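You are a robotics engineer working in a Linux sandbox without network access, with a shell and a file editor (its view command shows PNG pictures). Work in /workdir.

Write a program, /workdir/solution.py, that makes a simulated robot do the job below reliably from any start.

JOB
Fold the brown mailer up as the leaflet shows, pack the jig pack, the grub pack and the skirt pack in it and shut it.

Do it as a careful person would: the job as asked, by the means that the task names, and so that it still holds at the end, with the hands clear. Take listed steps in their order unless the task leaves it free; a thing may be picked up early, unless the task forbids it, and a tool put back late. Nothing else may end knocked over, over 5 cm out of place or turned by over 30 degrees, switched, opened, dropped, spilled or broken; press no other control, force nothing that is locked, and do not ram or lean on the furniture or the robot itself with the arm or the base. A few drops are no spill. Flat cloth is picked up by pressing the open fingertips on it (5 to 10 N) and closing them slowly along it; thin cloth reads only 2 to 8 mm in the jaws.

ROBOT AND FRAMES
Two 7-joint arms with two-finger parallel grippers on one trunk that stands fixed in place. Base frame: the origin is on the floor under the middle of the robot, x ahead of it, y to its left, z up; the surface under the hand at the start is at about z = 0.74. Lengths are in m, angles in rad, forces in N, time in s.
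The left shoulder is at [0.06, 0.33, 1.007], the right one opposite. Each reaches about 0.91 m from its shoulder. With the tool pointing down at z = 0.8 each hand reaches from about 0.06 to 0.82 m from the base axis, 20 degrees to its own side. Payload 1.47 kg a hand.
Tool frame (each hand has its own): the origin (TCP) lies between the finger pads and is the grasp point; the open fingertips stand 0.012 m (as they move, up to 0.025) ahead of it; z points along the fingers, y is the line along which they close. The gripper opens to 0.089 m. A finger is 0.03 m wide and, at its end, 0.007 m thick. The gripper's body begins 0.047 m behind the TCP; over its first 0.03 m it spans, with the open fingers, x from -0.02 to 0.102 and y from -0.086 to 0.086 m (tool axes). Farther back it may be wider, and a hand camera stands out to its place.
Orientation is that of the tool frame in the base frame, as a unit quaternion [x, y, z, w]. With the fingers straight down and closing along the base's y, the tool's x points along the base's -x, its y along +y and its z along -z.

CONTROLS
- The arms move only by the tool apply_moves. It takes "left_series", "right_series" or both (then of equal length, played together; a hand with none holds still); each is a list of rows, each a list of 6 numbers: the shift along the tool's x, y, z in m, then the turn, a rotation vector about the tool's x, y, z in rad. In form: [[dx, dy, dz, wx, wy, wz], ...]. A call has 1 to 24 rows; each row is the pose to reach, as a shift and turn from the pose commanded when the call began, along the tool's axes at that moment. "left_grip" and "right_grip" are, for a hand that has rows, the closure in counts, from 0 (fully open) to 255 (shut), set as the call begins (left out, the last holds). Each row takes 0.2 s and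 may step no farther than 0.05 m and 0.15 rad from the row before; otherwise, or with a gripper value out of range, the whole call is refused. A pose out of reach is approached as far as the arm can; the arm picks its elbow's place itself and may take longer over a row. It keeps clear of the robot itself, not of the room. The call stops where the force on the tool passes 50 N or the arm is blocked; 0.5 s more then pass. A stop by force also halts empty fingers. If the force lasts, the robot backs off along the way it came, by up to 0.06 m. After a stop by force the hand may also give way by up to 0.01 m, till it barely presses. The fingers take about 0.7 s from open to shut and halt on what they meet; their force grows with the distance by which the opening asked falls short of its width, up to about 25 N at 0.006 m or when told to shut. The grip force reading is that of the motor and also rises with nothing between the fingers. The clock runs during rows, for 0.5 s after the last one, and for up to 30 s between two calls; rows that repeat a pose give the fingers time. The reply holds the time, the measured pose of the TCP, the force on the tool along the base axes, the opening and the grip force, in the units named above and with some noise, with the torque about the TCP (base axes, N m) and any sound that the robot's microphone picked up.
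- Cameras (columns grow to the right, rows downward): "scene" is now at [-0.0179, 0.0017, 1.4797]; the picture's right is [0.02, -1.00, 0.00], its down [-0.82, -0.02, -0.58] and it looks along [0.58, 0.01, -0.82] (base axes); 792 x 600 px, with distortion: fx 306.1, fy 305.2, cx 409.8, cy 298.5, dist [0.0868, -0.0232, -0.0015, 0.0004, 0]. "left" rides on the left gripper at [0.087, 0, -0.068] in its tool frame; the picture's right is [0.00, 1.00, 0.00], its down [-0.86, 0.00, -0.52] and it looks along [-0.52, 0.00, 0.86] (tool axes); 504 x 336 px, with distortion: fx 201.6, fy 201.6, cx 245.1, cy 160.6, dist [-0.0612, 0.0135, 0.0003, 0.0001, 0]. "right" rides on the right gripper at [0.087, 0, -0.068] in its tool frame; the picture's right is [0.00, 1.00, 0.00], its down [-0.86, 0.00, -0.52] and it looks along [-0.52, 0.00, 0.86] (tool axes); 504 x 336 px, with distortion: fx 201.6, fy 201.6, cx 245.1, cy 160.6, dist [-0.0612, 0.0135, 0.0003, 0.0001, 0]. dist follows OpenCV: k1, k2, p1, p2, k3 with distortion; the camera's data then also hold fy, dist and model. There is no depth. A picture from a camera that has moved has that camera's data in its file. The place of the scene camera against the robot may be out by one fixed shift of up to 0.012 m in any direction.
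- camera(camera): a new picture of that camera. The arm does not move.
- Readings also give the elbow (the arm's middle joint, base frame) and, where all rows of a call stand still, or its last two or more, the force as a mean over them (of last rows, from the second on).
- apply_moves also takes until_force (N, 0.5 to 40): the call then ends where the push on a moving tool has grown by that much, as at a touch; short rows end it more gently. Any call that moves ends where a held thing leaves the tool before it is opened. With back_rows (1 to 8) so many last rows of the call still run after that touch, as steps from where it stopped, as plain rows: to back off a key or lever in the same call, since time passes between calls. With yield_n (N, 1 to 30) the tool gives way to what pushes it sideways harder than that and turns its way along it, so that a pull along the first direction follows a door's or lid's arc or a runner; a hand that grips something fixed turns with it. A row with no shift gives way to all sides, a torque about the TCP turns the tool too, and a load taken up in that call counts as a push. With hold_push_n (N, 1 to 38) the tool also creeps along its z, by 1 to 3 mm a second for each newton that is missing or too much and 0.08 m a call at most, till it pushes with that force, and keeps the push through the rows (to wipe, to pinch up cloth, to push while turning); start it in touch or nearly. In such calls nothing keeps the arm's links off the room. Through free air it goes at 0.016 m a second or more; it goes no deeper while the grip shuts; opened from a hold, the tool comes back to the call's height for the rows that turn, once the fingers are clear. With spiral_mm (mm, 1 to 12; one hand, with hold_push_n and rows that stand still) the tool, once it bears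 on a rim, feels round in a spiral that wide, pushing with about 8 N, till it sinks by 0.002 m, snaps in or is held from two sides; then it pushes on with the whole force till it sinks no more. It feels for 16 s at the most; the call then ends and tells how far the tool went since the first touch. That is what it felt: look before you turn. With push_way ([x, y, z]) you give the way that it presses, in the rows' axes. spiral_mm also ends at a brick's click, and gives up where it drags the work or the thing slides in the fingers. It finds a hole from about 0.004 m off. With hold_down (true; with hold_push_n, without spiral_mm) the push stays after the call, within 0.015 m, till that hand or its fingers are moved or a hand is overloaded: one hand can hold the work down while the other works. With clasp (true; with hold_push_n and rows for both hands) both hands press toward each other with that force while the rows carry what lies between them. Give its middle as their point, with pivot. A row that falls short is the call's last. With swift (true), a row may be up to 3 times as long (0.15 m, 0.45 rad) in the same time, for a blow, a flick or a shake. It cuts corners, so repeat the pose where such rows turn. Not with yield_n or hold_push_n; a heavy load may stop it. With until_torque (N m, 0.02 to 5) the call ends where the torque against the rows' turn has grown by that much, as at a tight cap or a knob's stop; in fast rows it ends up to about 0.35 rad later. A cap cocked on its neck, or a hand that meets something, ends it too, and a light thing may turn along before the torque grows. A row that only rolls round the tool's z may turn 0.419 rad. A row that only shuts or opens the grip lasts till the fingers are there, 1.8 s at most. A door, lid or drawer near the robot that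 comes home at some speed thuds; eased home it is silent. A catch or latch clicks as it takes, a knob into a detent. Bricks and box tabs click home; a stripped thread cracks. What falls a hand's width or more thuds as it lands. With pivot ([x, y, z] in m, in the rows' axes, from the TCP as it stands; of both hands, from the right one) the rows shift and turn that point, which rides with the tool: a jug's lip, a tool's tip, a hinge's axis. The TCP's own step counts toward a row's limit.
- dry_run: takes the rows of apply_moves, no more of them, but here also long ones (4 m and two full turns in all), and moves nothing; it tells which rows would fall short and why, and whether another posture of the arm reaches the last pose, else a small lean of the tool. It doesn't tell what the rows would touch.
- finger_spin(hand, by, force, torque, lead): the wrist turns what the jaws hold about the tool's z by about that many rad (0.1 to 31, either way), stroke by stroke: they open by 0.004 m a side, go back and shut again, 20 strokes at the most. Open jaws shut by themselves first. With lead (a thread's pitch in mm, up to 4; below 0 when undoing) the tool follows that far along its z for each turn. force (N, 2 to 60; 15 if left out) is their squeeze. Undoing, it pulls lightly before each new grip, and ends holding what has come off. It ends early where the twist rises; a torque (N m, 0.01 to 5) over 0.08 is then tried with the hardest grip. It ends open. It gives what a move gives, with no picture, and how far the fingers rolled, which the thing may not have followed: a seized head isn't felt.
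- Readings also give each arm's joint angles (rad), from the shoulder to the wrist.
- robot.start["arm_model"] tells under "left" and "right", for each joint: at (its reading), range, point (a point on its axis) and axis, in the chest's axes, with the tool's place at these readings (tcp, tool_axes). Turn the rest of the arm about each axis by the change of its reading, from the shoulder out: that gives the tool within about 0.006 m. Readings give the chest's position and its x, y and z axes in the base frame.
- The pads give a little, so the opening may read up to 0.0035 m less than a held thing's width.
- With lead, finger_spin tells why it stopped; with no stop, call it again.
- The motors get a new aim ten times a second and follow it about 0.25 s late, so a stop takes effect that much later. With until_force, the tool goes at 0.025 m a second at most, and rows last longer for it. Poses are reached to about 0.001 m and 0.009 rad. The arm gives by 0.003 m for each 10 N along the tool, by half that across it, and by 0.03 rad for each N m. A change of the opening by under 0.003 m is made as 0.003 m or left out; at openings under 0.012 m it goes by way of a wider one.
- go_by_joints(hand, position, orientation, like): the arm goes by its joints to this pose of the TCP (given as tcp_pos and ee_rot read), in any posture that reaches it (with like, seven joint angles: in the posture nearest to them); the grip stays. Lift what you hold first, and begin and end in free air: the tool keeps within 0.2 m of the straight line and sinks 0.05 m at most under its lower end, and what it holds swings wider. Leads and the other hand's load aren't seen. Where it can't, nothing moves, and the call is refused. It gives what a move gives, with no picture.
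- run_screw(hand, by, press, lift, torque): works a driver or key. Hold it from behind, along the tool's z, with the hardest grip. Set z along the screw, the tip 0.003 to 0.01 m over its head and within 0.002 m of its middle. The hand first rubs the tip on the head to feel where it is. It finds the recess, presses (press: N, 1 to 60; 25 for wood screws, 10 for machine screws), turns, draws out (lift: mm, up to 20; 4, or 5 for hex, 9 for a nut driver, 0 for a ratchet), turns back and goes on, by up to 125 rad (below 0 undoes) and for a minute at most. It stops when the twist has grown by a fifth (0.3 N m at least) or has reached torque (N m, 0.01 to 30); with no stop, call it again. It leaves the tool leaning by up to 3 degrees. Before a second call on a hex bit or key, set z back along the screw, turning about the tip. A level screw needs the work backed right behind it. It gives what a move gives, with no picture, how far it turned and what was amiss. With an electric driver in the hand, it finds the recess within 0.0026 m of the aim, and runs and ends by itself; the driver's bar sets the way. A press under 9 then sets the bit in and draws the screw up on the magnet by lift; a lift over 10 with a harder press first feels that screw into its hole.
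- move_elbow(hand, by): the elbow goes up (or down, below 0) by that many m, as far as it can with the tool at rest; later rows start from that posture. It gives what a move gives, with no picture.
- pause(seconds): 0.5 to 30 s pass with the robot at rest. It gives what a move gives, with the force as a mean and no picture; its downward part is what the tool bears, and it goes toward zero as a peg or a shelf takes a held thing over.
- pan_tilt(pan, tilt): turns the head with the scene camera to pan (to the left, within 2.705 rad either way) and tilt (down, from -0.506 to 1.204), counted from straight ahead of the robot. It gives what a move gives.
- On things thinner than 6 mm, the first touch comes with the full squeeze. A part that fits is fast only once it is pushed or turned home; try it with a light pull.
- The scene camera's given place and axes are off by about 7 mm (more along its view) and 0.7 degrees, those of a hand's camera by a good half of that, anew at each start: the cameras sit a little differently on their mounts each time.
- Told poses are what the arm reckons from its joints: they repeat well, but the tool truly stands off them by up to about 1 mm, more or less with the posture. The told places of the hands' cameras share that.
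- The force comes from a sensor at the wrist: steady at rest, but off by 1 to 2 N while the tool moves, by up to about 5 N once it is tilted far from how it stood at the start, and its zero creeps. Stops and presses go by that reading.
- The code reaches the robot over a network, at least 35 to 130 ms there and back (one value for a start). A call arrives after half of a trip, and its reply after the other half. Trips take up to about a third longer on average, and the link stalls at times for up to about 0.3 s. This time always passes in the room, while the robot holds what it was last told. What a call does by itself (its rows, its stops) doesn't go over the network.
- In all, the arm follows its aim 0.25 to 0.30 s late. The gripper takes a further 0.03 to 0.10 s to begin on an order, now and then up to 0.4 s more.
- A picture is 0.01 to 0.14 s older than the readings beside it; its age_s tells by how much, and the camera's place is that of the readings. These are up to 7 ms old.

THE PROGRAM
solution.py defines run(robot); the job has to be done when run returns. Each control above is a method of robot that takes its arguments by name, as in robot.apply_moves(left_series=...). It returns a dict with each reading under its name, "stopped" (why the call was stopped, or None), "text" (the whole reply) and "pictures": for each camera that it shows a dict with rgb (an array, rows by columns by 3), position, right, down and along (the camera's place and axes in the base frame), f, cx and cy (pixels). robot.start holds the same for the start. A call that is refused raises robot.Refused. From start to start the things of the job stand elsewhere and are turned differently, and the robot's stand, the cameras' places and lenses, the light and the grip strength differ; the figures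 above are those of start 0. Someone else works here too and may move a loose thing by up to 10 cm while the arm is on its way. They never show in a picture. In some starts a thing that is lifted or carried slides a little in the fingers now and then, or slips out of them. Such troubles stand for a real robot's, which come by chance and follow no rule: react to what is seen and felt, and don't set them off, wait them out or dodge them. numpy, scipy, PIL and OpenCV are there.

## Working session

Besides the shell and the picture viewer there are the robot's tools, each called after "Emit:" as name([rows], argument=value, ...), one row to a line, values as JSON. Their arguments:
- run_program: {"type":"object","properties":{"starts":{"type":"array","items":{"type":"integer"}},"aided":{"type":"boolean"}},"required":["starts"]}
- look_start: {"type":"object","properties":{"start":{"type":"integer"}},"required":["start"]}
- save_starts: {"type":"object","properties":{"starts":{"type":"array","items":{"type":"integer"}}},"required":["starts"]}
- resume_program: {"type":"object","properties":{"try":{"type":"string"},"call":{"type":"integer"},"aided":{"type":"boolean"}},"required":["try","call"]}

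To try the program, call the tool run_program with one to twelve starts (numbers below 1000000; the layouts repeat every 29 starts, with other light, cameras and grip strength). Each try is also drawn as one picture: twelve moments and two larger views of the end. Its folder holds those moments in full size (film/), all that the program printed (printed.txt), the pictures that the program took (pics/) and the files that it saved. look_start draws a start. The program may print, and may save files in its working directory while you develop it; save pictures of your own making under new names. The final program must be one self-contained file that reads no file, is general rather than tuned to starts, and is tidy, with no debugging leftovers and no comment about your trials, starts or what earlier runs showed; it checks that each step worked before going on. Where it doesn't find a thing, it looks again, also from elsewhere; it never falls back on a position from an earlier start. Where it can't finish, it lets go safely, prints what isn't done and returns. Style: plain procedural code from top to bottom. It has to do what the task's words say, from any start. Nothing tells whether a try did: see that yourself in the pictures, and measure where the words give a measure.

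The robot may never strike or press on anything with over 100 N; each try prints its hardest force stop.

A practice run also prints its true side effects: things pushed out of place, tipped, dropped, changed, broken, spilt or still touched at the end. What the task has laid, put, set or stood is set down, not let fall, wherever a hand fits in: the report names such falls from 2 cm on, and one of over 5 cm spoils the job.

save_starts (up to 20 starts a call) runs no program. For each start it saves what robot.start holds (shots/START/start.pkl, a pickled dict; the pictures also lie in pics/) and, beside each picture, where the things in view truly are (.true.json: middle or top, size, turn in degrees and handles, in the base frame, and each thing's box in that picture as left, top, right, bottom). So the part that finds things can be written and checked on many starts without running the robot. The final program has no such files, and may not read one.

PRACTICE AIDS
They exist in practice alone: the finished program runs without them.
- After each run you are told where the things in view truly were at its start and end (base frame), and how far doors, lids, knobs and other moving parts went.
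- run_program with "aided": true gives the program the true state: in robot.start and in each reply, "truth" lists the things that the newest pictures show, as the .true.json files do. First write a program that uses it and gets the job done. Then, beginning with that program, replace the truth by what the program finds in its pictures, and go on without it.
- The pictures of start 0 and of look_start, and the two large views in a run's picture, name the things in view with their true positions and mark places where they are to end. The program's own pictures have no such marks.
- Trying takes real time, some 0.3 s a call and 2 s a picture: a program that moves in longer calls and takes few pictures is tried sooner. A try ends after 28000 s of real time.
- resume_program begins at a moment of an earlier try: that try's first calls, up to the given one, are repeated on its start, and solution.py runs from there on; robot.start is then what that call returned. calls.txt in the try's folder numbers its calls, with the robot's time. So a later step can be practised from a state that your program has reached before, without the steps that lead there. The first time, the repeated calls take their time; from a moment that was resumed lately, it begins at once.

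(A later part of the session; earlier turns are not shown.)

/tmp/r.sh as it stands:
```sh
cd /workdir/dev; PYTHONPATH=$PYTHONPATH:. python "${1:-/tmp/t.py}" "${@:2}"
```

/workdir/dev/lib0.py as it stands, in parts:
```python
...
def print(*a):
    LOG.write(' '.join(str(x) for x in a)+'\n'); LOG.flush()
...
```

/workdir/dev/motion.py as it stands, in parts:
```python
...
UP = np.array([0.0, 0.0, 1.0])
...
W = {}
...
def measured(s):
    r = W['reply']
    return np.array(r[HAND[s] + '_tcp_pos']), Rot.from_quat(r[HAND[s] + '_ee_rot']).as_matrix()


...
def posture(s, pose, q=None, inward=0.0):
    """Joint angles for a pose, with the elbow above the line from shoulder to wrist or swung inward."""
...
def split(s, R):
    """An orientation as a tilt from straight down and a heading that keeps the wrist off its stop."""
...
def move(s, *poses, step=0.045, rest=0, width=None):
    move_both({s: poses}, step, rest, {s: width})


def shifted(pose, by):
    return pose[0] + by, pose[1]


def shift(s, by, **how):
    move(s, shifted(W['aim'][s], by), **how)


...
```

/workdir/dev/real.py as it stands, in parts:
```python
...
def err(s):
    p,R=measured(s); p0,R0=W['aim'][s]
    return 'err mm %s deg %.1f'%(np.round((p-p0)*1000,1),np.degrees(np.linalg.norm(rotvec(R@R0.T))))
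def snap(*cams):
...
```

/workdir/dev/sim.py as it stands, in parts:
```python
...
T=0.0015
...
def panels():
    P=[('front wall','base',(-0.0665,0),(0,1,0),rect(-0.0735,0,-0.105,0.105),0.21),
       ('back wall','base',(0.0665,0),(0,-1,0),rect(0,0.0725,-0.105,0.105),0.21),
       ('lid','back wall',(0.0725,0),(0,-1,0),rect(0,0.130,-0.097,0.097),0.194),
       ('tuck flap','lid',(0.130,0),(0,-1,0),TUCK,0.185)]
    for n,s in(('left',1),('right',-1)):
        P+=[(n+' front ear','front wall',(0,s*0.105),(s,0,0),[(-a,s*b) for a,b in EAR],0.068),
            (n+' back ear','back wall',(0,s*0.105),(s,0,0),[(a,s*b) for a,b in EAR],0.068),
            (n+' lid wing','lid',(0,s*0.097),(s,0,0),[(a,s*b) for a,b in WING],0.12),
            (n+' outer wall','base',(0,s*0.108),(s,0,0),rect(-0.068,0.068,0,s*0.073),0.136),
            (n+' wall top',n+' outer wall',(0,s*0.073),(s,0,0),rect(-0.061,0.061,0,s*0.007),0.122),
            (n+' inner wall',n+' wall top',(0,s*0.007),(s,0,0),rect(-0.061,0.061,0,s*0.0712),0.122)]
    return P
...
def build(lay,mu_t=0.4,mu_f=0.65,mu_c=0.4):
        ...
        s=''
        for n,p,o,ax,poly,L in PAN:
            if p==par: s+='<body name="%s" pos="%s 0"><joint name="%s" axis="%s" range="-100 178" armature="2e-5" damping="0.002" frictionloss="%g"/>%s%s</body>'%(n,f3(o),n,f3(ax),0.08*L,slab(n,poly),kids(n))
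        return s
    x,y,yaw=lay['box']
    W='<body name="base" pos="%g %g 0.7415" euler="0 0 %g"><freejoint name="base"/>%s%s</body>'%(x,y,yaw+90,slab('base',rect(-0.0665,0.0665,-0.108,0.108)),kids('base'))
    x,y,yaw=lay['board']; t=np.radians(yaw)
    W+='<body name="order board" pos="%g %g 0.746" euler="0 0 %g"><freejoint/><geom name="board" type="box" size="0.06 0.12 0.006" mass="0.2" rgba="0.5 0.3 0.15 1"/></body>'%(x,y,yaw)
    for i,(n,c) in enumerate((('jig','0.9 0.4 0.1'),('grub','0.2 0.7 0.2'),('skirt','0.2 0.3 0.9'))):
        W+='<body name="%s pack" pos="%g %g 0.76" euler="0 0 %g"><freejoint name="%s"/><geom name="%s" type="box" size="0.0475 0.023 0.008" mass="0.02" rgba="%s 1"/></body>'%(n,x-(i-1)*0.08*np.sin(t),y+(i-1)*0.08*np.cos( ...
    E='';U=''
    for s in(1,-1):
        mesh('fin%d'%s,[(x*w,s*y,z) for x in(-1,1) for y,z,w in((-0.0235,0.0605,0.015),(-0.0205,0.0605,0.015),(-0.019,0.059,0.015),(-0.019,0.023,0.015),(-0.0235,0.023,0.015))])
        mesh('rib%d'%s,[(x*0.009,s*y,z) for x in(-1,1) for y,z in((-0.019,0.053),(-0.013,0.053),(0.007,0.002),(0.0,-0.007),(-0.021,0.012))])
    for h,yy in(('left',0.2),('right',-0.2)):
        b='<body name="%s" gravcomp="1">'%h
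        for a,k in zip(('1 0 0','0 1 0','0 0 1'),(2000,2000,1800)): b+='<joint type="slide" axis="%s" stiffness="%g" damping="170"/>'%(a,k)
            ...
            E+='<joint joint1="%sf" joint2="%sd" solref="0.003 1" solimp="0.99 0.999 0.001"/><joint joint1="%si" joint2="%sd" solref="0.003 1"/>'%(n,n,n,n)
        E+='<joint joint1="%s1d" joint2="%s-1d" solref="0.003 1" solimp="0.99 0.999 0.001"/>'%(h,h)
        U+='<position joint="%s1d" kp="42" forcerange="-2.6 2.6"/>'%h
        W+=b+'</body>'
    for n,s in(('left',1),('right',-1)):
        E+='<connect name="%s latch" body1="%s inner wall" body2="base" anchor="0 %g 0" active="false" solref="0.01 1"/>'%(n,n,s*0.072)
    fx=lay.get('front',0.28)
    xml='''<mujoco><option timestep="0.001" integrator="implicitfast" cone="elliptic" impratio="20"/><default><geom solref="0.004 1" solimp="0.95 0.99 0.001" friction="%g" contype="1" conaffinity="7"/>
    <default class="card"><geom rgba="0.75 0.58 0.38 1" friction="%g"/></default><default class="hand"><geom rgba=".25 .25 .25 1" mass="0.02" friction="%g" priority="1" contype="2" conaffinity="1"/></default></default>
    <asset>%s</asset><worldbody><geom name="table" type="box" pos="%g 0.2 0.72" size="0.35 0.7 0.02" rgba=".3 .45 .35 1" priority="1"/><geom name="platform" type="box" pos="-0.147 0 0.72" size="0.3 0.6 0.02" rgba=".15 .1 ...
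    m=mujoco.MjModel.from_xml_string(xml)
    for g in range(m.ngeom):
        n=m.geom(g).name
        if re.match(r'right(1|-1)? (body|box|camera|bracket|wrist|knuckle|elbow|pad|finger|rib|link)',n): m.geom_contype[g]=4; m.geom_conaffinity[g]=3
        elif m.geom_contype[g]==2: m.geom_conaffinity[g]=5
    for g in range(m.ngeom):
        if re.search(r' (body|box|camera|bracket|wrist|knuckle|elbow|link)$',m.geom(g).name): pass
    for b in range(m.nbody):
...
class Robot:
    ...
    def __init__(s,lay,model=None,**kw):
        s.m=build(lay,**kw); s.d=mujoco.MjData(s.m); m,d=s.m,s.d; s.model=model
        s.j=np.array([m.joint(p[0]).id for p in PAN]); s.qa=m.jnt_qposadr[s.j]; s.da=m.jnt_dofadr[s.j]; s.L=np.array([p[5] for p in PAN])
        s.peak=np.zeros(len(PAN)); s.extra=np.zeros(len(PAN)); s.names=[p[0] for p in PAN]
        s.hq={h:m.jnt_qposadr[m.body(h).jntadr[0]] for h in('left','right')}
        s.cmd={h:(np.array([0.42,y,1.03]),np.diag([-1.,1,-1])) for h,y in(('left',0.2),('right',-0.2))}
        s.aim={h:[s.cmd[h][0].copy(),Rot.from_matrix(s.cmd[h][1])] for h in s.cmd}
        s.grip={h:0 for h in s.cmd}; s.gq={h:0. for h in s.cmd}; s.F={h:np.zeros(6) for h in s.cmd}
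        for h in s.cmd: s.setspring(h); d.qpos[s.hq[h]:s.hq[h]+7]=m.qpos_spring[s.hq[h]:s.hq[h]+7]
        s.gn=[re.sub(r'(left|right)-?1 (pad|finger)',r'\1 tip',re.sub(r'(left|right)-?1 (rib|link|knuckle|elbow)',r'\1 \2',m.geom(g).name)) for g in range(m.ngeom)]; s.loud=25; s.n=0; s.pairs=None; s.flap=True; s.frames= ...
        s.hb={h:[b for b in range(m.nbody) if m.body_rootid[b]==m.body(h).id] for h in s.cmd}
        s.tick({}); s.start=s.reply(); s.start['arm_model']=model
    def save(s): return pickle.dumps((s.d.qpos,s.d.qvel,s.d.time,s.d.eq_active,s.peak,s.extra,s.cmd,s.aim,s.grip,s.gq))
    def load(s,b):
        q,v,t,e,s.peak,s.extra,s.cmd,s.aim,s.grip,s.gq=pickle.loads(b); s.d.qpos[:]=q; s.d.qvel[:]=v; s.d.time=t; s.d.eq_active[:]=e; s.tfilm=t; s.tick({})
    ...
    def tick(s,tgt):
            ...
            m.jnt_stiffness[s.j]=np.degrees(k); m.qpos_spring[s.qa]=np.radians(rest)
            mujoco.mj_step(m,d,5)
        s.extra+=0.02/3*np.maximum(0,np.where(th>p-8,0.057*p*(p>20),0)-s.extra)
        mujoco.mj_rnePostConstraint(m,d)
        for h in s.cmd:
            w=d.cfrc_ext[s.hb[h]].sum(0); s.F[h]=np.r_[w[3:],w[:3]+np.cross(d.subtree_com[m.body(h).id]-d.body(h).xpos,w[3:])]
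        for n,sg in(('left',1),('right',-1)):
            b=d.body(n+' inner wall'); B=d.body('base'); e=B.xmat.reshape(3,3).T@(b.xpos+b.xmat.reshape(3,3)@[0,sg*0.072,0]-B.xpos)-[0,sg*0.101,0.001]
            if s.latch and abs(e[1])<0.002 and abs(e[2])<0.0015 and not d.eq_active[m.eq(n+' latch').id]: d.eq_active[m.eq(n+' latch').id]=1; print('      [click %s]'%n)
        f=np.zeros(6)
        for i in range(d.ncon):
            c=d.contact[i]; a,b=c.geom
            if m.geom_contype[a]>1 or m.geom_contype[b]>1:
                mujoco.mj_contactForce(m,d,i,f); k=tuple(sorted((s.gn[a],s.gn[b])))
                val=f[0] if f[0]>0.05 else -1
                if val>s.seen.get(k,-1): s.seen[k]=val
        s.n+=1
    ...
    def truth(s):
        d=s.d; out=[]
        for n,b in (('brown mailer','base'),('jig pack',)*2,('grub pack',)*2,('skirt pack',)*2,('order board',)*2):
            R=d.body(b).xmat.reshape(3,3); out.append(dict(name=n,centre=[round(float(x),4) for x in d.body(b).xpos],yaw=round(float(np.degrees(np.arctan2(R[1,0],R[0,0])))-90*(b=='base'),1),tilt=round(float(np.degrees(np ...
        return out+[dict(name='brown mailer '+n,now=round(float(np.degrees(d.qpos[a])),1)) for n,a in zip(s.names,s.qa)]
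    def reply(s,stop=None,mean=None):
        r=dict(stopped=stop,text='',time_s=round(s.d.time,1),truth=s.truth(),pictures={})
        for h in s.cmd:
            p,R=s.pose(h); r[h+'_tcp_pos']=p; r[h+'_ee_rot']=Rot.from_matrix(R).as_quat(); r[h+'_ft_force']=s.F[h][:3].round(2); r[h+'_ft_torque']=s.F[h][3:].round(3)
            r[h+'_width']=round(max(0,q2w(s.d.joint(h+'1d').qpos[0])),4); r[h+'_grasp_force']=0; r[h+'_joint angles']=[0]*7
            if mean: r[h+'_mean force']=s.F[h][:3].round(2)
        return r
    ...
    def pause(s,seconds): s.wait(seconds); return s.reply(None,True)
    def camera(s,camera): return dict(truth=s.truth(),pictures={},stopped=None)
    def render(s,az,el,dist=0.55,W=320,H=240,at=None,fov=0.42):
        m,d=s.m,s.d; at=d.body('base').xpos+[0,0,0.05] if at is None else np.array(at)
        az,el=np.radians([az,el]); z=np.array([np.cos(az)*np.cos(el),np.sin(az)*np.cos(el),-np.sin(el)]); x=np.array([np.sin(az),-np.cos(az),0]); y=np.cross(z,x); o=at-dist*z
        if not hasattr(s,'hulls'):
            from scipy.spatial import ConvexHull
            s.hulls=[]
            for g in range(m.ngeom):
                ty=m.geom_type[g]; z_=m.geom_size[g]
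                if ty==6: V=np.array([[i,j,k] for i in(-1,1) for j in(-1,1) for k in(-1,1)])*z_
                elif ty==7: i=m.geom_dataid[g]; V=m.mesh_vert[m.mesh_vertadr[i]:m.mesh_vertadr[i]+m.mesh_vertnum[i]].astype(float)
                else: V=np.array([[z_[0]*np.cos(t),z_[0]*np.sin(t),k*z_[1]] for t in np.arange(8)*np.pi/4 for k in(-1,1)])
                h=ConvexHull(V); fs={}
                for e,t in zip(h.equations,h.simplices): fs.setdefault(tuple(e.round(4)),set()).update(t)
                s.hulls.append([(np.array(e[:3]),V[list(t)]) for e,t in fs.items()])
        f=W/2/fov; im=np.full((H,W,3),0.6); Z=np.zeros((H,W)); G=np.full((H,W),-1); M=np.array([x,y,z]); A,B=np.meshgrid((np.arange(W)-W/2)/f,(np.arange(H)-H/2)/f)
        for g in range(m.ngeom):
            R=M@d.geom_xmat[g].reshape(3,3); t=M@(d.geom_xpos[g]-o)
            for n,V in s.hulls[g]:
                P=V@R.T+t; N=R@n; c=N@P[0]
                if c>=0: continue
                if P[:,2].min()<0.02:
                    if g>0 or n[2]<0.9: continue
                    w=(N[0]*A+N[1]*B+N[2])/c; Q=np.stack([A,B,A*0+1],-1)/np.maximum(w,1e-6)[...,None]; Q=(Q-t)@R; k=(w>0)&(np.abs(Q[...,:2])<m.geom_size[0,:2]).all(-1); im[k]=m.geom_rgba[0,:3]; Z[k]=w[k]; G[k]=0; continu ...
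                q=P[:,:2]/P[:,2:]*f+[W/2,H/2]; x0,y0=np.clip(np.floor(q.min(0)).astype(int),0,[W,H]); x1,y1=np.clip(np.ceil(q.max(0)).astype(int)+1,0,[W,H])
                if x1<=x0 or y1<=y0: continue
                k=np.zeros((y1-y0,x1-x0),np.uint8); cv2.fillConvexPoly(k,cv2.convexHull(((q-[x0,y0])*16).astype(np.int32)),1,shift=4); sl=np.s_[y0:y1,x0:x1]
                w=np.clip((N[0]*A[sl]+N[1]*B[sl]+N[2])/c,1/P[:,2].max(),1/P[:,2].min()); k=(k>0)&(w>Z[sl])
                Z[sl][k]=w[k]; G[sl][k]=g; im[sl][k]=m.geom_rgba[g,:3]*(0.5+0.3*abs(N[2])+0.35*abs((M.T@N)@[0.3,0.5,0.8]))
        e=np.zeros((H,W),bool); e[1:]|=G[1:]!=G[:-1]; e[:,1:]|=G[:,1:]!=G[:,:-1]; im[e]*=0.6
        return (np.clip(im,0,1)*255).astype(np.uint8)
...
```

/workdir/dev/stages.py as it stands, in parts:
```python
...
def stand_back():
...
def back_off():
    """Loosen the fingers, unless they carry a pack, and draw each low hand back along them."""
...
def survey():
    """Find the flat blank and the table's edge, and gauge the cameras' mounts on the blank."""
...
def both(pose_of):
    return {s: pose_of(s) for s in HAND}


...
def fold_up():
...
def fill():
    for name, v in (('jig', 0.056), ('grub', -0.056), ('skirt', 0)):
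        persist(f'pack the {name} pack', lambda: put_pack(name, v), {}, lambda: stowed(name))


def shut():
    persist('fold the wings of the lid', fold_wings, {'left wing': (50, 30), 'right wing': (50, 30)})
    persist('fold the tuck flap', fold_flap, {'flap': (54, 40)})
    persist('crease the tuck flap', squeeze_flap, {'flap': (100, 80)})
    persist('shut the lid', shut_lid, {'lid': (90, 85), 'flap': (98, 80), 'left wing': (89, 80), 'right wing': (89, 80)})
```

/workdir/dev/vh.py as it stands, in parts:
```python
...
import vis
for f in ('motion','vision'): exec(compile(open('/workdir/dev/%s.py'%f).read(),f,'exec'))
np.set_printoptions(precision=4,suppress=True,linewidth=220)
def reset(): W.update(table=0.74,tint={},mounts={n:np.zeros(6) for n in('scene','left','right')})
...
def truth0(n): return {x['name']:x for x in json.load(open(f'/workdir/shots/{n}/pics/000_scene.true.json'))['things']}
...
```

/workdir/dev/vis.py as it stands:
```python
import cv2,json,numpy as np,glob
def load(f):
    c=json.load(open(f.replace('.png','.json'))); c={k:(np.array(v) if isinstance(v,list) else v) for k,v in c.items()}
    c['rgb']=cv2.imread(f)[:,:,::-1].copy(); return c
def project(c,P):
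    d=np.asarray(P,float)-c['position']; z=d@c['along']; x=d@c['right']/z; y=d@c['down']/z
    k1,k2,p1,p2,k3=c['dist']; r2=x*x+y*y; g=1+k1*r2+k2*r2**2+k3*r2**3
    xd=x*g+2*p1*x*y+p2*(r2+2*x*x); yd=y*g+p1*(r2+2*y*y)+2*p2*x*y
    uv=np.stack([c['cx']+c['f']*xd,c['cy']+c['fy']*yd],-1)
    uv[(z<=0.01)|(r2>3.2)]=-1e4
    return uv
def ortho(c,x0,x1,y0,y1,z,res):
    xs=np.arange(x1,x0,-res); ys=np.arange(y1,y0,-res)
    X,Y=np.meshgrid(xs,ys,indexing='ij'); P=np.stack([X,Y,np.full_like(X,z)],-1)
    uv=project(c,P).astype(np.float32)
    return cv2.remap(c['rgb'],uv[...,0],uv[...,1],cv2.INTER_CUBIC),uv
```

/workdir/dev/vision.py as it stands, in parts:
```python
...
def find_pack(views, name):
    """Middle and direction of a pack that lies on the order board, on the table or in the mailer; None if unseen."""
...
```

```bash
cd /workdir/dev; python - <<'E'
s=open('sim.py').read()
s=s.replace('''    def camera(s,camera): return dict(truth=s.truth(),pictures={},stopped=None)
    def render(s,az,el,dist=0.55,W=320,H=240,at=None,fov=0.42):''','''    def camera(s,camera):
        if camera=='scene': o=np.array([-0.0179,0.0017,1.4797]); z=np.array([0.58,0,-0.82]); x=np.array([0,-1.,0]); W,H,f=792,600,306.
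        else:
            p,R=s.pose(camera); o=p+R@[0.087,0,-0.068]; z=R@[-0.52,0,0.86]; x=R@[0,1.,0]; W,H,f=504,336,201.6
        z=z/np.linalg.norm(z); y=np.cross(z,x)
        rgb=s.render(0,0,W=W,H=H,fov=W/2/f,cam=(o,x,y,z))
        return dict(truth=s.truth(),pictures={camera:dict(rgb=rgb,position=o,right=x,down=y,along=z,f=f,fy=f,cx=W/2,cy=H/2,dist=[0]*5)},stopped=None)
    def render(s,az,el,dist=0.55,W=320,H=240,at=None,fov=0.42,cam=None):''')
s=s.replace('''o=at-dist*z
''','''o=at-dist*z
        if cam: o,x,y,z=cam
''')
s=s.replace('''e[:,1:]|=G[:,1:]!=G[:,:-1]; im[e]*=0.6''','''e[:,1:]|=G[:,1:]!=G[:,:-1]; im[e]*=1 if cam else 0.6''')
s=s.replace('rgba="0.75 0.58 0.38 1"','rgba="0.75 0.58 0.40 1"').replace('rgba=".3 .45 .35 1"','rgba=".355 .45 .387 1"').replace("'0.9 0.4 0.1'","'0.9 0.4 0.1'")
s=s.replace("s.start['arm_model']=model","s.start['arm_model']=model; s.start['chest position']=[0,0,1.007]")
s=s.replace("r=dict(stopped=stop,text='',","r=dict(heard=s.__dict__.pop('heard',''),stopped=stop,text='',").replace("print('      [click %s]'%n)","print('      [click %s]'%n); s.heard='click'")
open('sim.py','w').write(s)
E
cat > start.py <<'E'


def begin(robot):
    W.update(robot=robot, reply=robot.start, arms=robot.start['arm_model'], chest=np.array(robot.start['chest position']), table=0.74,
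             heard='', tint={}, mounts={name: np.zeros(6) for name in ('scene', 'left', 'right')},
             folds={name: 0.0 for name in PANELS}, fixed=['floor'], packs={}, carrying=None)
    W['aim'] = both(measured)


def give_up():
    """Lay a pack that is still held back where it was taken, and take the hands away."""
    back_off()
    if W['carrying']:
        shift(-1, max(0, W['table'] + 0.16 - W['aim'][-1][0][2]) * UP)
        move(-1, shifted(W['carrying'], 0.14 * UP), shifted(W['carrying'], 0.002 * UP), step=0.03)
        shift(-1, 0, width=0.066, rest=2)
        W['carrying'] = None
    stand_back()


def run(robot):
    begin(robot)
    steps = [('finding the blank', survey), ('folding the mailer up', fold_up), ('packing', fill), ('shutting the lid', shut)]
    try:
        while steps:
            steps[0][1]()
            steps.pop(0)
        print('The mailer is folded, packed and shut.')
    except (Setback, robot.Refused) as trouble:
        print(f'Stopped, as {trouble}. Not done: ' + ', '.join(name for name, _ in steps) + '.')
        try:
            give_up()
        except (Setback, robot.Refused) as trouble:
            print(f'The hands could not be taken clear: {trouble}')
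E
cp h.py h_old.py
cat > h.py <<'E'
import sys,os,pickle,time; sys.path.insert(0,'/workdir/dev')
import sim, numpy as np
np.set_printoptions(precision=4,suppress=True,linewidth=220)
MODEL=pickle.load(open('/workdir/shots/1/start.pkl','rb'))['arm_model']
G={}
for f in ('motion','vision','stages','start'): exec(compile(open('/workdir/dev/%s.py'%f).read(),f,'exec'),G)
globals().update({k:v for k,v in G.items() if not k.startswith('__')})
QUIET=set(os.environ.get('Q','hold,table,edge').split(','))
def short(n): return ''.join(w[0] for w in n.split()).upper() if n not in('lid',) else 'lid'
LAST={}
def note(tag,*a):
    if tag in QUIET: return
    r=W['robot']; t=r.truth(); ch=[]
    for x in t:
        if 'now' in x:
            n=x['name'][13:]
            if abs(x['now']-LAST.get(n,0))>1.9: ch.append('%s=%.0f'%(short(n),x['now'])); LAST[n]=x['now']
    for x in t[1:4]:
        pose=(*np.round(np.array(x['centre'])-[*t[0]['centre'][:2],0.74],3).tolist(),round(x['yaw']),round(x['tilt']))
        if abs(pose[1])<0.15 and abs(pose[0])<0.1 and pose!=LAST.get(x['name']): ch.append(x['name'][:3]+str(pose)); LAST[x['name']]=pose
    b=t[0]; pose=(round(b['centre'][0],3),round(b['centre'][1],3),round(b['yaw']+90,1),b['tilt'])
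    if pose!=LAST.get('pose'): ch.append(str(pose)); LAST['pose']=pose
    touched=r.touched()
    if os.environ.get('V') or touched or BAD or tag.isupper() or tag=='seen':
        print('%5.1f'%r.d.time,tag,*[np.round(x,1) if isinstance(x,np.ndarray) and np.abs(x).max()>0.3 else x for x in a],' '.join(ch) if os.environ.get('V') else '','||',touched,*['IK:'+k for k in sorted(BAD)],flush=True); BAD.clear()
G['note']=note
NAMES={'front':'front wall','back':'back wall','lid':'lid','flap':'tuck flap'}
for h_ in('left','right'): NAMES.update({h_+' front ear':h_+' front ear',h_+' back ear':h_+' back ear',h_+' wing':h_+' lid wing',h_+' wall':h_+' outer wall',h_+' top':h_+' wall top',h_+' inner':h_+' inner wall'})
def seen():
    t=W['robot'].truth(); b=t[0]; T={x['name'][13:]:x['now'] for x in t if 'now' in x}
    e=W['box']-[b['centre'][0],b['centre'][1],b['yaw']+90]
    note('seen',np.round(e*[1000,1000,1],1).tolist(),' '.join('%s %.0f/%.0f'%(short(v),W['folds'][k],T[v]) for k,v in NAMES.items() if abs(W['folds'][k]-T[v])>4))
G['seen']=seen
BAD=set(); Q={}
def check(h,p,R,jump=False):
    s=1 if h=='left' else -1
    if not jump and s in Q and np.linalg.norm(p-Q[s][1])<0.015 and np.abs(R-Q[s][2]).max()<0.07: return
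    q,e=posture(s,(p,R),None if jump or s not in Q else Q[s][0].copy())
    if jump or s not in Q: q[[4,6]]=(q[[4,6]]+np.pi)%(2*np.pi)-np.pi
    Q[s]=(q,p,R); rg=np.array(MODEL[h]['range']); mg=np.minimum(q-rg[:,0],rg[:,1]-q)
    if e>1e-3: BAD.add('%s reach'%h); del Q[s]
    elif q[3]<0.75: BAD.add('%s far'%h)
    for i in np.where(mg<0.2)[0]: BAD.add('%s j%d%s'%(h,i+1,'!' if mg[i]<0 else ''))
    if abs(q[5])<0.12 : BAD.add('%s j6~0'%h)
def sync():
    b=W['robot'].truth()[0]; W['box']=np.array([b['centre'][0],b['centre'][1],b['yaw']+90])
def start(state=None,box=(0.46,0.19,-90),front=0.296,board=(0.446,-0.263,-42),**kw):
    if state: box,front,board,blob,w=pickle.load(open('/tmp/s2_%s.pkl'%state,'rb'))
    r=sim.Robot(dict(box=box,board=board,front=front),model=MODEL,**kw); r.check=check; r.args=(box,front,board)
    begin(r)
    if state: r.load(blob); W.update(w); W['reply']=r.reply()
    return r
def keep(state): pickle.dump((*W['robot'].args,W['robot'].save(),{k:v for k,v in W.items() if k!='robot'}),open('/tmp/s2_%s.pkl'%state,'wb'))
def err(s):
    p,R=measured(s); p0,R0=W['aim'][s]
    return 'err mm %s'%(np.round((p-p0)*1000,1))
G['err']=err
def keeping(tag):
    old=G['persist']
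    def persist(what,*a,**k):
        keep(tag+'_'+what.replace(' ','_')); old(what,*a,**k)
    G['persist']=persist
E
cat > /tmp/t.py <<'E'
from h import *
L={'9':((.573,.24,-78),.396),'15':((.461,.234,-61),.246),'0':((.48,.195,-107),.296),'14':((.602,.224,-144),.346),'2':((.571,.018,-54),.346)}
k=sys.argv[1]
r=start(box=L[k][0],front=L[k][1]); keeping(k)
t=time.time()
survey(); print(W['edge']); fold_up(); fill(); shut()
print(time.time()-t)
E
(timeout 560 /tmp/r.sh /tmp/t.py 0 > /tmp/o0.txt 2>&1 &) ; timeout 560 /tmp/r.sh /tmp/t.py 15 > /tmp/o15.txt 2>&1; sleep 2; cut -c1-260 /tmp/o0.txt | tail -50; echo; cut -c1-260 /tmp/o15.txt | tail -40
```

```text
      [click right]
384.6 press [-0.1 -0.9 23.3] err mm [-0.1 -0.8 13. ] 0.011  || L tip|tuck flap 0N, R outer wall|R tip 4N, R body|R wall top 24N, L link|tuck flap ~7mm, R body|R outer wall ~1mm, R body|R inner wall ~1mm, R link|R outer wall ~6mm, R link|R wall top ~7mm, R inne
386.6 unloaded [-0.  -0.  -0.3] err mm [-0.  -0.  -0.2] 0.0105  || L tip|tuck flap 0N, R outer wall|R tip 3N, R body|R wall top 25N, L link|tuck flap ~6mm, R body|R outer wall ~1mm, R body|R inner wall ~1mm, R link|R outer wall ~6mm, R link|R wall top ~7mm, R 
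387.8 opened [0. 0. 0.] err mm [ 0. -0. -0.] 0.0301  || L link|tuck flap ~7mm, R body|R front ear ~8mm, R body|R outer wall ~6mm, R body|R wall top ~3mm, R body|R inner wall ~4mm, R link|R outer wall ~6mm, R link|R wall top ~7mm, L tip|tuck flap 0N
389.0 side  || L tip|tuck flap 0N, L link|tuck flap ~7mm, R body|R front ear ~8mm, R body|R outer wall ~6mm, R body|R inner wall ~5mm
397.9 seen [-2.1, -1.2, -0.3] BW 81/90 lid 12/-0 LLW 5/-0 RFE 85/90 RBE 84/90 RLW 5/-0 RWT 83/76 RIW 97/103  || 
397.9 DONE fold the right side wall  || 
406.4 gripped [0.02 0.02 0.01] 0.0027  || front wall|R tip 11N, front wall|R link ~5mm
411.0 carried [-0.   1.6  3.3] 0.0027  || front wall|R tip 6N, front wall|R link ~5mm
411.5 fit 359 333 0.001  || front wall|R tip 5N, front wall|R link ~5mm
411.5 seen [-0.4, -0.1, -0.2] RWT 83/76 RIW 97/103  || 
414.9 rolled [-0.   1.2  2.2]  || front wall|R tip 5N, front wall|R link ~5mm
417.1 under [ 0.    0.   -0.01]  || front wall|R tip 5N, front wall|R link ~5mm
418.5 level [ 0.1  0.5 -0.7] [-0.  -1.3  2.7]  || front wall|R tip 5N, front wall|R link ~5mm
421.7 wall up [-0.4  1.1 -0.4]  || front wall|R tip 7N, front wall|R link ~5mm
423.3 wall free [0. 0. 0.]  || front wall|R tip 6N, front wall|R link ~5mm
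427.5 wall up [-0.1  1.  -0.5] err mm [-0.1  0.5 -0.3] 0.0699  || front wall|R tip 5N, front wall|R link ~5mm, L inner wall|L rib 1N
430.7 over [-1.3  0.6  4.4] err mm [-0.7  0.3  2.5] 0.0703  || front wall|R tip 6N, front wall|R link ~5mm
432.3 down 30 [-0.  -0.2  2.7] err mm [-0.  -0.   1.5] 0.0509  || front wall|R tip 8N, front wall|R link ~5mm IK:left j6~0
433.5 down 45 [-0.7 -2.4  2.8] err mm [-0.3 -0.8  1.9] 0.0447  || front wall|R tip 7N, L outer wall|L tip 10N, front wall|R link ~5mm
434.9 down 60 [-0.  -1.5  3.6] err mm [-0.1 -1.   1.6] 0.0377  || front wall|R tip 7N, L outer wall|L tip 17N, front wall|R link ~5mm
436.5 down 68 [-0.1 -2.   1.9] err mm [-0.  -0.9  1.2] 0.0359  || front wall|R tip 6N, front wall|R link ~5mm, L link|L outer wall ~6mm, L body|L wall top ~7mm, L link|L wall top ~8mm
      [click left]
438.3 squeeze [-0.6 -1.3  3.5] err mm [-0.3 -0.7  2. ] 0.0091  || front wall|R tip 9N, L inner wall|L tip 31N, L body|L wall top ~7mm, L link|L outer wall ~5mm, L link|L wall top ~7mm, front wall|R link ~5mm, L outer wall|L tip 24N, L inner wall|L link ~5mm
440.3 eased [0. 0. 0.] err mm [-0. -0. -0.] 0.015  || front wall|R tip 6N, L outer wall|L tip 15N, L body|L wall top ~7mm, L link|L wall top ~7mm, L inner wall|L link ~5mm, L link|L outer wall ~5mm, front wall|R link ~5mm
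450.3 steadied [0. 0. 0.] err mm [-0. -0. -0.] 0.015  || front wall|R tip 5N, L body|L wall top ~7mm, front wall|R link ~5mm, R link|tuck flap ~6mm, R tip|tuck flap 1N, L link|L outer wall ~7mm
451.7 closed [-0.13 -0.16  0.05] err mm [-0.1 -0.1  0. ] 0.0107  || R tip|tuck flap 0N, L outer wall|L tip 3N, L body|L wall top ~8mm, L link|L wall top ~7mm, L inner wall|L link ~6mm, L link|L outer wall ~6mm, R link|tuck flap ~7mm
453.3 press [-0.1  0.3  3.6] err mm [-0.   0.2  2. ] 0.0108  || R tip|tuck flap 0N, L outer wall|L tip 2N, L body|L wall top 3N, L inner wall|L link ~6mm, L link|L outer wall ~6mm, L link|L wall top ~7mm, R link|tuck flap ~7mm, L body|L outer wall ~1mm, L body
454.7 press [-0.2  0.3 10.1] err mm [-0.1  0.1  5.6] 0.0108  || R tip|tuck flap 0N, L outer wall|L tip 1N, L body|L wall top 9N, L body|L outer wall ~1mm, L body|L inner wall ~2mm, L camera|lid ~8mm, L inner wall|L link ~6mm, L link|L outer wall ~6mm, L link|L
456.1 press [-0.2  0.3 16.7] err mm [-0.1  0.1  9.3] 0.0108  || R tip|tuck flap 0N, L outer wall|L tip 1N, L body|L wall top 16N, L body|L front ear ~4mm, L body|L outer wall ~1mm, L body|L inner wall ~1mm, L camera|lid ~7mm, L inner wall|L link ~6mm, L link|L
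457.5 press [-0.3  0.2 23.5] err mm [-0.2  0.1 13. ] 0.0108  || R tip|tuck flap 0N, L outer wall|L tip 1N, L body|L wall top 23N, L body|L front ear ~4mm, L body|L outer wall ~1mm, L body|L inner wall ~1mm, L camera|lid ~7mm, L camera|L lid wing ~7mm, L inner 
458.9 press [-0.4  0.2 30.3] err mm [-0.2  0.1 16.8] 0.0109  || R tip|tuck flap 0N, L outer wall|L tip 1N, L body|L wall top 30N, L body|L outer wall ~1mm, L body|L inner wall ~1mm, L camera|L lid wing ~7mm, L inner wall|L link ~7mm, L link|L outer wall ~6mm, 
461.1 unloaded [-0.1 -0.1 -0.4] err mm [-0.  -0.  -0.2] 0.0105  || R tip|tuck flap 0N, L outer wall|L tip 1N, L body|L wall top 30N, L body|L front ear ~4mm, L body|L outer wall ~1mm, L body|L inner wall ~1mm, L camera|lid ~7mm, L camera|L lid wing ~7mm, L inn
462.3 opened [0. 0. 0.] err mm [ 0. -0. -0.] 0.0301  || R tip|tuck flap 0N, L body|L outer wall ~6mm, L camera|lid ~7mm, L camera|L lid wing ~7mm, R link|tuck flap ~6mm, L body|L wall top ~5mm, L body|L inner wall ~7mm
463.5 side  || R tip|tuck flap 0N, L body|L outer wall ~7mm, L body|L wall top ~6mm, L body|L inner wall ~8mm, L camera|lid ~8mm, L camera|L lid wing ~8mm, R link|tuck flap ~7mm
472.4 fit 727 573 0.0  ||  IK:left j5 IK:left j5! IK:left j6
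472.4 seen [-1.5, -0.8, 0.0] LBE 79/90 LWT 70/94 LIW 100/85 RWT 83/76 RIW 97/103  || 
472.4 DONE fold the left side wall  || 
Trying again to pack the jig pack: the jig pack was not found
485.2 TROUBLE the jig pack was not found  || 
497.5 seen [-2.8, 0.2, 0.0] lid -4/-0 LWT 83/94 LIW 97/85 RWT 83/76 RIW 97/103  || 
497.5 NOT DONE pack the jig pack  || 
Trying again to pack the jig pack: the jig pack was not found
510.3 TROUBLE the jig pack was not found  || 
522.6 seen [-2.7, 0.3, -0.1] FW 90/86 lid -6/-0 LWT 83/94 LIW 97/85 RWT 83/76 RIW 97/103  || 
522.6 NOT DONE pack the jig pack  || 
Trying again to pack the jig pack: the jig pack was not found
535.4 TROUBLE the jig pack was not found  || 
547.7 seen [-2.4, 0.3, -0.1] FW 90/85 lid -7/-0 LWT 83/94 LIW 97/85 RWT 83/76 RIW 97/103  || 
547.7 NOT DONE pack the jig pack  || 

397.5 eased [0. 0. 0.] err mm [-0. -0. -0.] 0.015  || front wall|R tip 6N, L outer wall|L tip 15N, L body|L wall top ~7mm, L link|L wall top ~7mm, L inner wall|L link ~5mm, L link|L outer wall ~5mm, front wall|R link ~5mm
407.5 steadied [0. 0. 0.] err mm [-0. -0. -0.] 0.015  || front wall|R tip 5N, L body|L wall top ~7mm, front wall|R link ~5mm, R link|tuck flap ~6mm, R tip|tuck flap 0N, L link|L outer wall ~7mm
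408.9 closed [-0.13 -0.14  0.06] err mm [-0.1 -0.1  0. ] 0.0107  || R tip|tuck flap 0N, L outer wall|L tip 8N, L body|L wall top ~8mm, L link|L wall top ~7mm, L inner wall|L link ~6mm, L link|L outer wall ~6mm, R link|tuck flap ~7mm
410.5 press [-0.1  0.4  3.6] err mm [-0.   0.2  2. ] 0.0108  || R tip|tuck flap 0N, L outer wall|L tip 2N, L body|L wall top 3N, L inner wall|L link ~6mm, L link|L outer wall ~6mm, L link|L wall top ~7mm, R link|tuck flap ~7mm, L body|L outer wall ~1mm, L body
411.9 press [-0.2  0.3 10.1] err mm [-0.1  0.2  5.6] 0.0108  || R tip|tuck flap 0N, L outer wall|L tip 1N, L body|L wall top 9N, L body|L front ear ~4mm, L body|L outer wall ~1mm, L body|L inner wall ~2mm, L inner wall|L link ~6mm, L link|L outer wall ~6mm, L 
413.3 press [-0.2  0.3 16.7] err mm [-0.1  0.1  9.3] 0.0108  || R tip|tuck flap 0N, L outer wall|L tip 1N, L body|L wall top 16N, L body|L front ear ~4mm, L body|L outer wall ~1mm, L body|L inner wall ~1mm, L camera|lid ~8mm, L camera|L lid wing ~8mm, L inner 
414.7 press [-0.3  0.3 23.5] err mm [-0.2  0.1 13. ] 0.0108  || R tip|tuck flap 0N, L outer wall|L tip 1N, L body|L wall top 23N, L body|L front ear ~4mm, L body|L outer wall ~1mm, L body|L inner wall ~1mm, L camera|L lid wing ~7mm, L inner wall|L link ~7mm, L
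416.1 press [-0.4  0.3 30.3] err mm [-0.2  0.1 16.8] 0.0109  || R tip|tuck flap 0N, L outer wall|L tip 1N, L body|L wall top 30N, L body|L front ear ~4mm, L body|L outer wall ~1mm, L body|L inner wall ~1mm, L camera|L lid wing ~7mm, L inner wall|L link ~7mm, L
418.3 unloaded [-0.1 -0.1 -0.4] err mm [-0.  -0.  -0.2] 0.0105  || R tip|tuck flap 0N, L outer wall|L tip 1N, L body|L wall top 30N, L body|L front ear ~4mm, L body|L outer wall ~1mm, L body|L inner wall ~1mm, L camera|lid ~7mm, L camera|L lid wing ~7mm, L inn
419.5 opened [0. 0. 0.] err mm [ 0. -0. -0.] 0.0301  || R tip|tuck flap 0N, L body|L outer wall ~6mm, L body|L wall top ~5mm, L body|L inner wall ~7mm, L camera|lid ~8mm, L camera|L lid wing ~8mm, R link|tuck flap ~6mm
420.7 side  || R tip|tuck flap 0N, L body|L outer wall ~7mm, L body|L wall top ~6mm, R link|tuck flap ~7mm
429.6 fit 945 790 0.002  ||  IK:left j5 IK:left j5! IK:left j6
429.6 seen [-0.1, -0.6, -0.1] LBE 79/90 LLW 5/-0 LWT 74/94 LIW 99/85 RWT 83/76 RIW 97/103  || 
429.6 DONE fold the left side wall  || 
Trying again to pack the jig pack: the jig pack was not found
442.4 TROUBLE the jig pack was not found  || 
454.7 seen [-0.3, 0.5, -0.6] LWT 83/94 LIW 97/85 RWT 83/76 RIW 97/103  || 
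454.7 NOT DONE pack the jig pack  || 
Trying again to pack the jig pack: the jig pack was not found
467.5 TROUBLE the jig pack was not found  || 
479.8 seen [-0.9, 0.4, -0.2] FW 90/86 lid -5/-0 LWT 83/94 LIW 97/85 RWT 83/76 RIW 97/103  || 
479.8 NOT DONE pack the jig pack  || 
Trying again to pack the jig pack: the jig pack was not found
492.6 TROUBLE the jig pack was not found  || 
504.9 seen [-3.1, 0.3, -0.4] FW 90/85 lid -8/-0 TF 7/-0 LWT 83/94 LIW 97/85 RWT 83/76 RIW 97/103  || 
504.9 NOT DONE pack the jig pack  || 
Trying again to pack the jig pack: the jig pack was not found
517.7 TROUBLE the jig pack was not found  || 
530.0 seen [-3.2, 0.6, -1.0] FW 90/85 BW 90/86 lid -10/-0 TF 10/-0 LWT 83/94 LIW 97/85 RWT 83/76 RIW 97/103  || 
530.0 NOT DONE pack the jig pack  || 
Traceback (most recent call last):
  File "/tmp/t.py", line 6, in <module>
    survey(); print(W['edge']); fold_up(); fill(); shut()
                                           ~~~~^^
  File "stages", line 687, in fill
  File "/workdir/dev/h.py", line 61, in persist
    keep(tag+'_'+what.replace(' ','_')); old(what,*a,**k)
                                         ~~~^^^^^^^^^^^^^
  File "stages", line 660, in persist
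Setback: could not pack the jig pack
```

```bash
cd /workdir/dev; cat > /tmp/flt.py <<'E'
import sys,re
for l in open(sys.argv[1]):
    l=l.rstrip()
    if '||' not in l: print(l[:200]); continue
    a,b=l.split('||'); ik=re.findall(r'IK:\w+ \S+',b); b=b.split('IK:')[0]
    c=[x.strip() for x in b.split(',') if x.strip()]
    c=[x for x in c if (x.endswith('N') and not ' tip' in x) or (re.search(r'~[0-2]mm',x) and 'wall' not in x) or (x.endswith('N') and re.search('leaflet|board|platform',x))]
    ik=[x for x in ik if not x.endswith('~0')]
    if c or ik or re.search('seen|TROUBLE|NOT DONE',a): print(a[:120],'||',', '.join(c),*ik)
E
python /tmp/flt.py /tmp/o15.txt | head -70
```

```text
 11.4 seen [-0.3, -0.1, -0.0]    || 
0.24680078018617246
 36.6 seen [0.2, -0.1, 0.1]    || 
 77.8 seen [-0.3, -0.0, -0.0] FW 83/79   || 
 91.6 seen [-1.3, -0.3, 0.0]    || 
123.3 back up [ 0.7  0.5 -0.1] [ 1.  -0.1 16.4]   || L rib|tuck flap 2N
125.9 back released   || L rib|tuck flap 1N
139.4 seen [-0.6, -0.2, 0.0]    || 
154.5 back 105 [ 0.7  0.8 -0.2]   || L rib|tuck flap 1N
172.5 back wall   || back wall|L rib 2N, L body|L lid wing 1N, L body|lid ~1mm
185.2 seen [-0.3, -0.2, -0.0] lid 4/-0   || 
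199.6 seen [-1.4, 0.1, -0.0]    || 
210.6 ear   || L camera|L lid wing ~1mm
233.3 seen [-0.8, 0.1, 0.0]    || 
247.1 seen [-0.8, -0.1, -0.0]    || 
258.1 ear   || R camera|R lid wing ~2mm
280.8 seen [-0.6, 0.2, 0.0]    || 
294.6 seen [-1.1, -1.0, 0.3]    || 
311.8 wall up [-0.1 -1.  -0.6] err mm [-0.  -0.5 -0.3] 0.0699   || R inner wall|R rib 1N
315.0 over [-1.2 -0.5  5.9] err mm [-0.6 -0.3  3.3] 0.0705   ||  IK:right j5! IK:right j7!
316.6 down 30 [0.1 0.2 3.1] err mm [0.  0.1 1.8] 0.0509   ||  IK:right j5! IK:right j7!
317.8 down 45 [-0.4  1.   3.2] err mm [-0.2  0.5  1.8] 0.0446   ||  IK:right j5! IK:right j7!
320.8 down 68 [-0.   1.5  1.9] err mm [-0.   0.7  1.1] 0.0358   ||  IK:right j5! IK:right j7!
337.6 press [-0.2 -1.   9.6] err mm [-0.1 -0.4  5.4] 0.011   || R body|R wall top 9N IK:right j5! IK:right j7!
339.0 press [-0.2 -1.1 15.5] err mm [-0.1 -0.6  8.6] 0.011   || R body|R wall top 14N
340.4 press [-0.2 -1.5 20.1] err mm [-0.1 -0.7 11.2] 0.0112   || R body|R wall top 18N
      [click right]
341.8 press [ 0.1 -1.  23.3] err mm [-0.1 -0.8 13. ] 0.011   || R body|R wall top 24N
343.8 unloaded [-0.  -0.  -0.3] err mm [-0.  -0.  -0.2] 0.0105   || R body|R wall top 24N
346.2 side   ||  IK:right j5! IK:right j7!
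355.1 fit 931 858 0.001   ||  IK:right j5! IK:right j7!
355.1 seen [-0.0, -1.3, 0.0] RFE 85/90 RBE 82/90 RWT 83/76 RIW 97/103   || 
368.7 seen [-1.4, -0.3, -0.1] RWT 83/76 RIW 97/103   || 
378.9 wall up [-0.4  1.1 -0.4]   ||  IK:left j4
380.5 wall free [0. 0. 0.]   ||  IK:left j4
384.7 wall up [-0.1  1.  -0.5] err mm [-0.1  0.5 -0.3] 0.0699   || L inner wall|L rib 1N
      [click left]
410.5 press [-0.1  0.4  3.6] err mm [-0.   0.2  2. ] 0.0108   || L body|L wall top 3N
411.9 press [-0.2  0.3 10.1] err mm [-0.1  0.2  5.6] 0.0108   || L body|L wall top 9N
413.3 press [-0.2  0.3 16.7] err mm [-0.1  0.1  9.3] 0.0108   || L body|L wall top 16N
414.7 press [-0.3  0.3 23.5] err mm [-0.2  0.1 13. ] 0.0108   || L body|L wall top 23N
416.1 press [-0.4  0.3 30.3] err mm [-0.2  0.1 16.8] 0.0109   || L body|L wall top 30N
418.3 unloaded [-0.1 -0.1 -0.4] err mm [-0.  -0.  -0.2] 0.0105   || L body|L wall top 30N
429.6 fit 945 790 0.002   ||  IK:left j5 IK:left j5! IK:left j6
429.6 seen [-0.1, -0.6, -0.1] LBE 79/90 LLW 5/-0 LWT 74/94 LIW 99/85 RWT 83/76 RIW 97/103   || 
Trying again to pack the jig pack: the jig pack was not found
442.4 TROUBLE the jig pack was not found   || 
454.7 seen [-0.3, 0.5, -0.6] LWT 83/94 LIW 97/85 RWT 83/76 RIW 97/103   || 
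454.7 NOT DONE pack the jig pack   || 
Trying again to pack the jig pack: the jig pack was not found
467.5 TROUBLE the jig pack was not found   || 
479.8 seen [-0.9, 0.4, -0.2] FW 90/86 lid -5/-0 LWT 83/94 LIW 97/85 RWT 83/76 RIW 97/103   || 
479.8 NOT DONE pack the jig pack   || 
Trying again to pack the jig pack: the jig pack was not found
492.6 TROUBLE the jig pack was not found   || 
504.9 seen [-3.1, 0.3, -0.4] FW 90/85 lid -8/-0 TF 7/-0 LWT 83/94 LIW 97/85 RWT 83/76 RIW 97/103   || 
504.9 NOT DONE pack the jig pack   || 
Trying again to pack the jig pack: the jig pack was not found
517.7 TROUBLE the jig pack was not found   || 
530.0 seen [-3.2, 0.6, -1.0] FW 90/85 BW 90/86 lid -10/-0 TF 10/-0 LWT 83/94 LIW 97/85 RWT 83/76 RIW 97/103   || 
530.0 NOT DONE pack the jig pack   || 
Traceback (most recent call last):
  File "/tmp/t.py", line 6, in <module>
    survey(); print(W['edge']); fold_up(); fill(); shut()
                                           ~~~~^^
  File "stages", line 687, in fill
  File "/workdir/dev/h.py", line 61, in persist
    keep(tag+'_'+what.replace(' ','_')); old(what,*a,**k)
                                         ~~~^^^^^^^^^^^^^
  File "stages", line 660, in persist
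```

```bash
cd /workdir/dev; cat > /tmp/t2.py <<'E'
from vh import *
def note(*a): pass
for n in (0,2,3,6,11,14,15,18):
    reset(); T=truth0(n); b=T['brown mailer']; W['box']=np.array([*b['centre'][:2],b['yaw']+90])
    fs=sorted(glob.glob(f'/workdir/runs/047_start{n}/pics/*.png'))
    vs=[v for v in map(V,fs) if v]
    for name in('jig','grub','skirt'):
        t=T[name+' pack']; o=[]
        for v in vs:
            f=find_pack([v],name)
            if f: o.append('%s %s %.0f'%(v['file'].split('/')[-1][:-4],np.round((f[0]-t['centre'])[:2]*1000),(f[1]-t['yaw']+90)%180-90))
        print(n,name,t['centre'],'|'.join(o))
E
/tmp/r.sh /tmp/t2.py
```

```text
0 jig [0.478, -0.304, 0.76] 000_right [ 6. -5.] 0|000_scene [-20.  11.] -14
0 grub [0.521, -0.237, 0.76] 000_left [-1.  3.] -1|000_right [ 9. -3.] 0|000_scene [-7. 15.] 1|005_scene [-7. 15.] 1
0 skirt [0.565, -0.17, 0.76] 000_left [-1.  2.] -0|000_right [9. 0.] 1|000_scene [-7. 15.] 0|005_scene [-8. 15.] 1
2 jig [0.603, -0.318, 0.76] 000_scene [10. -2.] 1|012_right [1. 0.] 0
2 grub [0.523, -0.327, 0.76] 000_right [ 0. -4.] -0|000_scene [12. -7.] -0|005_scene [12. -7.] 0|012_right [ 0. -4.] 1|015_left [-0.  2.] 2|016_right [-1. -2.] 1
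2 skirt [0.444, -0.337, 0.76] 000_right [-2. -3.] 0|000_scene [10. -6.] 0|005_scene [ 9. -6.] -1|012_right [-2. -5.] 1|015_left [-2. -2.] -1|016_right [-3. -2.] 1
3 jig [0.634, -0.325, 0.76] 000_right [-2. -1.] 1|000_scene [12.  6.] 1|005_scene [12.  6.] 1
3 grub [0.611, -0.248, 0.76] 000_left [-3.  5.] -2|000_right [ 3. -2.] -0|000_scene [17.  5.] 1|005_scene [17.  6.] 1
3 skirt [0.589, -0.171, 0.76] 000_left [-5.  5.] -0|000_right [ 2. -2.] -1|000_scene [14.  5.] 1|005_scene [14.  5.] 0
6 jig [0.438, -0.393, 0.76] 000_right [ 4. -3.] -0|000_scene [-11.  12.] 1|005_scene [-11.  12.] 0|011_right [-9. 10.] -3|015_right [-1. -4.] 1
6 grub [0.423, -0.315, 0.76] 000_right [ 6. -3.] 0|000_scene [-8. 11.] 0|005_scene [-8. 11.] 0|011_right [-12.   4.] 1|015_right [ 0. -7.] -1
6 skirt [0.407, -0.236, 0.76] 000_left [1. 3.] 0|000_scene [-7. 11.] 1|005_scene [-7. 11.] 1|011_right [-10.   3.] 0|014_left [1. 2.] -0|015_right [ 1. -6.] 0
11 jig [0.32, -0.223, 0.76] 000_left [-5. -3.] 0|000_scene [-1. -4.] 0|005_scene [-1. -4.] 1|016_right [-5. -2.] 1
11 grub [0.398, -0.241, 0.76] 000_left [-4. -6.] -0|000_scene [ 1. -5.] 0|005_scene [ 0. -5.] 1|012_right [-3. -0.] -0|015_left [-6. -3.] -1|016_right [-4. -6.] 0
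11 skirt [0.475, -0.26, 0.76] 000_left [-3. -6.] -0|000_right [ 0. -3.] -0|000_scene [ 3. -3.] 0|005_scene [ 3. -4.] 1|012_right [ 0. -1.] -1|015_left [-13.   1.] -6|016_right [-1. -6.] 1
14 jig [0.506, -0.274, 0.76] 000_right [-1. -6.] -0|005_scene [  1. -12.] -2
14 grub [0.585, -0.261, 0.76] 000_left [-3.  6.] 2|000_right [0. 2.] 0|000_scene [  5. -15.] -0|005_scene [  5. -15.] -0
14 skirt [0.664, -0.248, 0.76] 000_left [-4.  6.] 1|000_right [1. 2.] 0|000_scene [  7. -13.] 0|005_scene [  7. -13.] 1
15 jig [0.556, -0.248, 0.76] 000_right [-4. -4.] 1|000_scene [  6. -18.] 0|005_scene [  5. -18.] 1
15 grub [0.477, -0.237, 0.76] 000_right [-2. -4.] 1|000_scene [  7. -18.] 1|005_scene [  6. -18.] -0|006_left [ 1. 15.] 1
15 skirt [0.398, -0.226, 0.76] 000_right [-2. -6.] 1|000_scene [  4. -17.] 1|005_scene [  4. -17.] 1
18 jig [0.479, -0.32, 0.76] 000_right [-2.  0.] 0|000_scene [-14.  -3.] 1|006_scene [-14.  -3.] 0
18 grub [0.45, -0.246, 0.76] 000_right [-2. -0.] 0|000_scene [-12.  -3.] 0|006_scene [-12.  -3.] 1
18 skirt [0.42, -0.172, 0.76] 000_scene [-11.  -2.] -0|006_scene [-11.  -2.] -0
```

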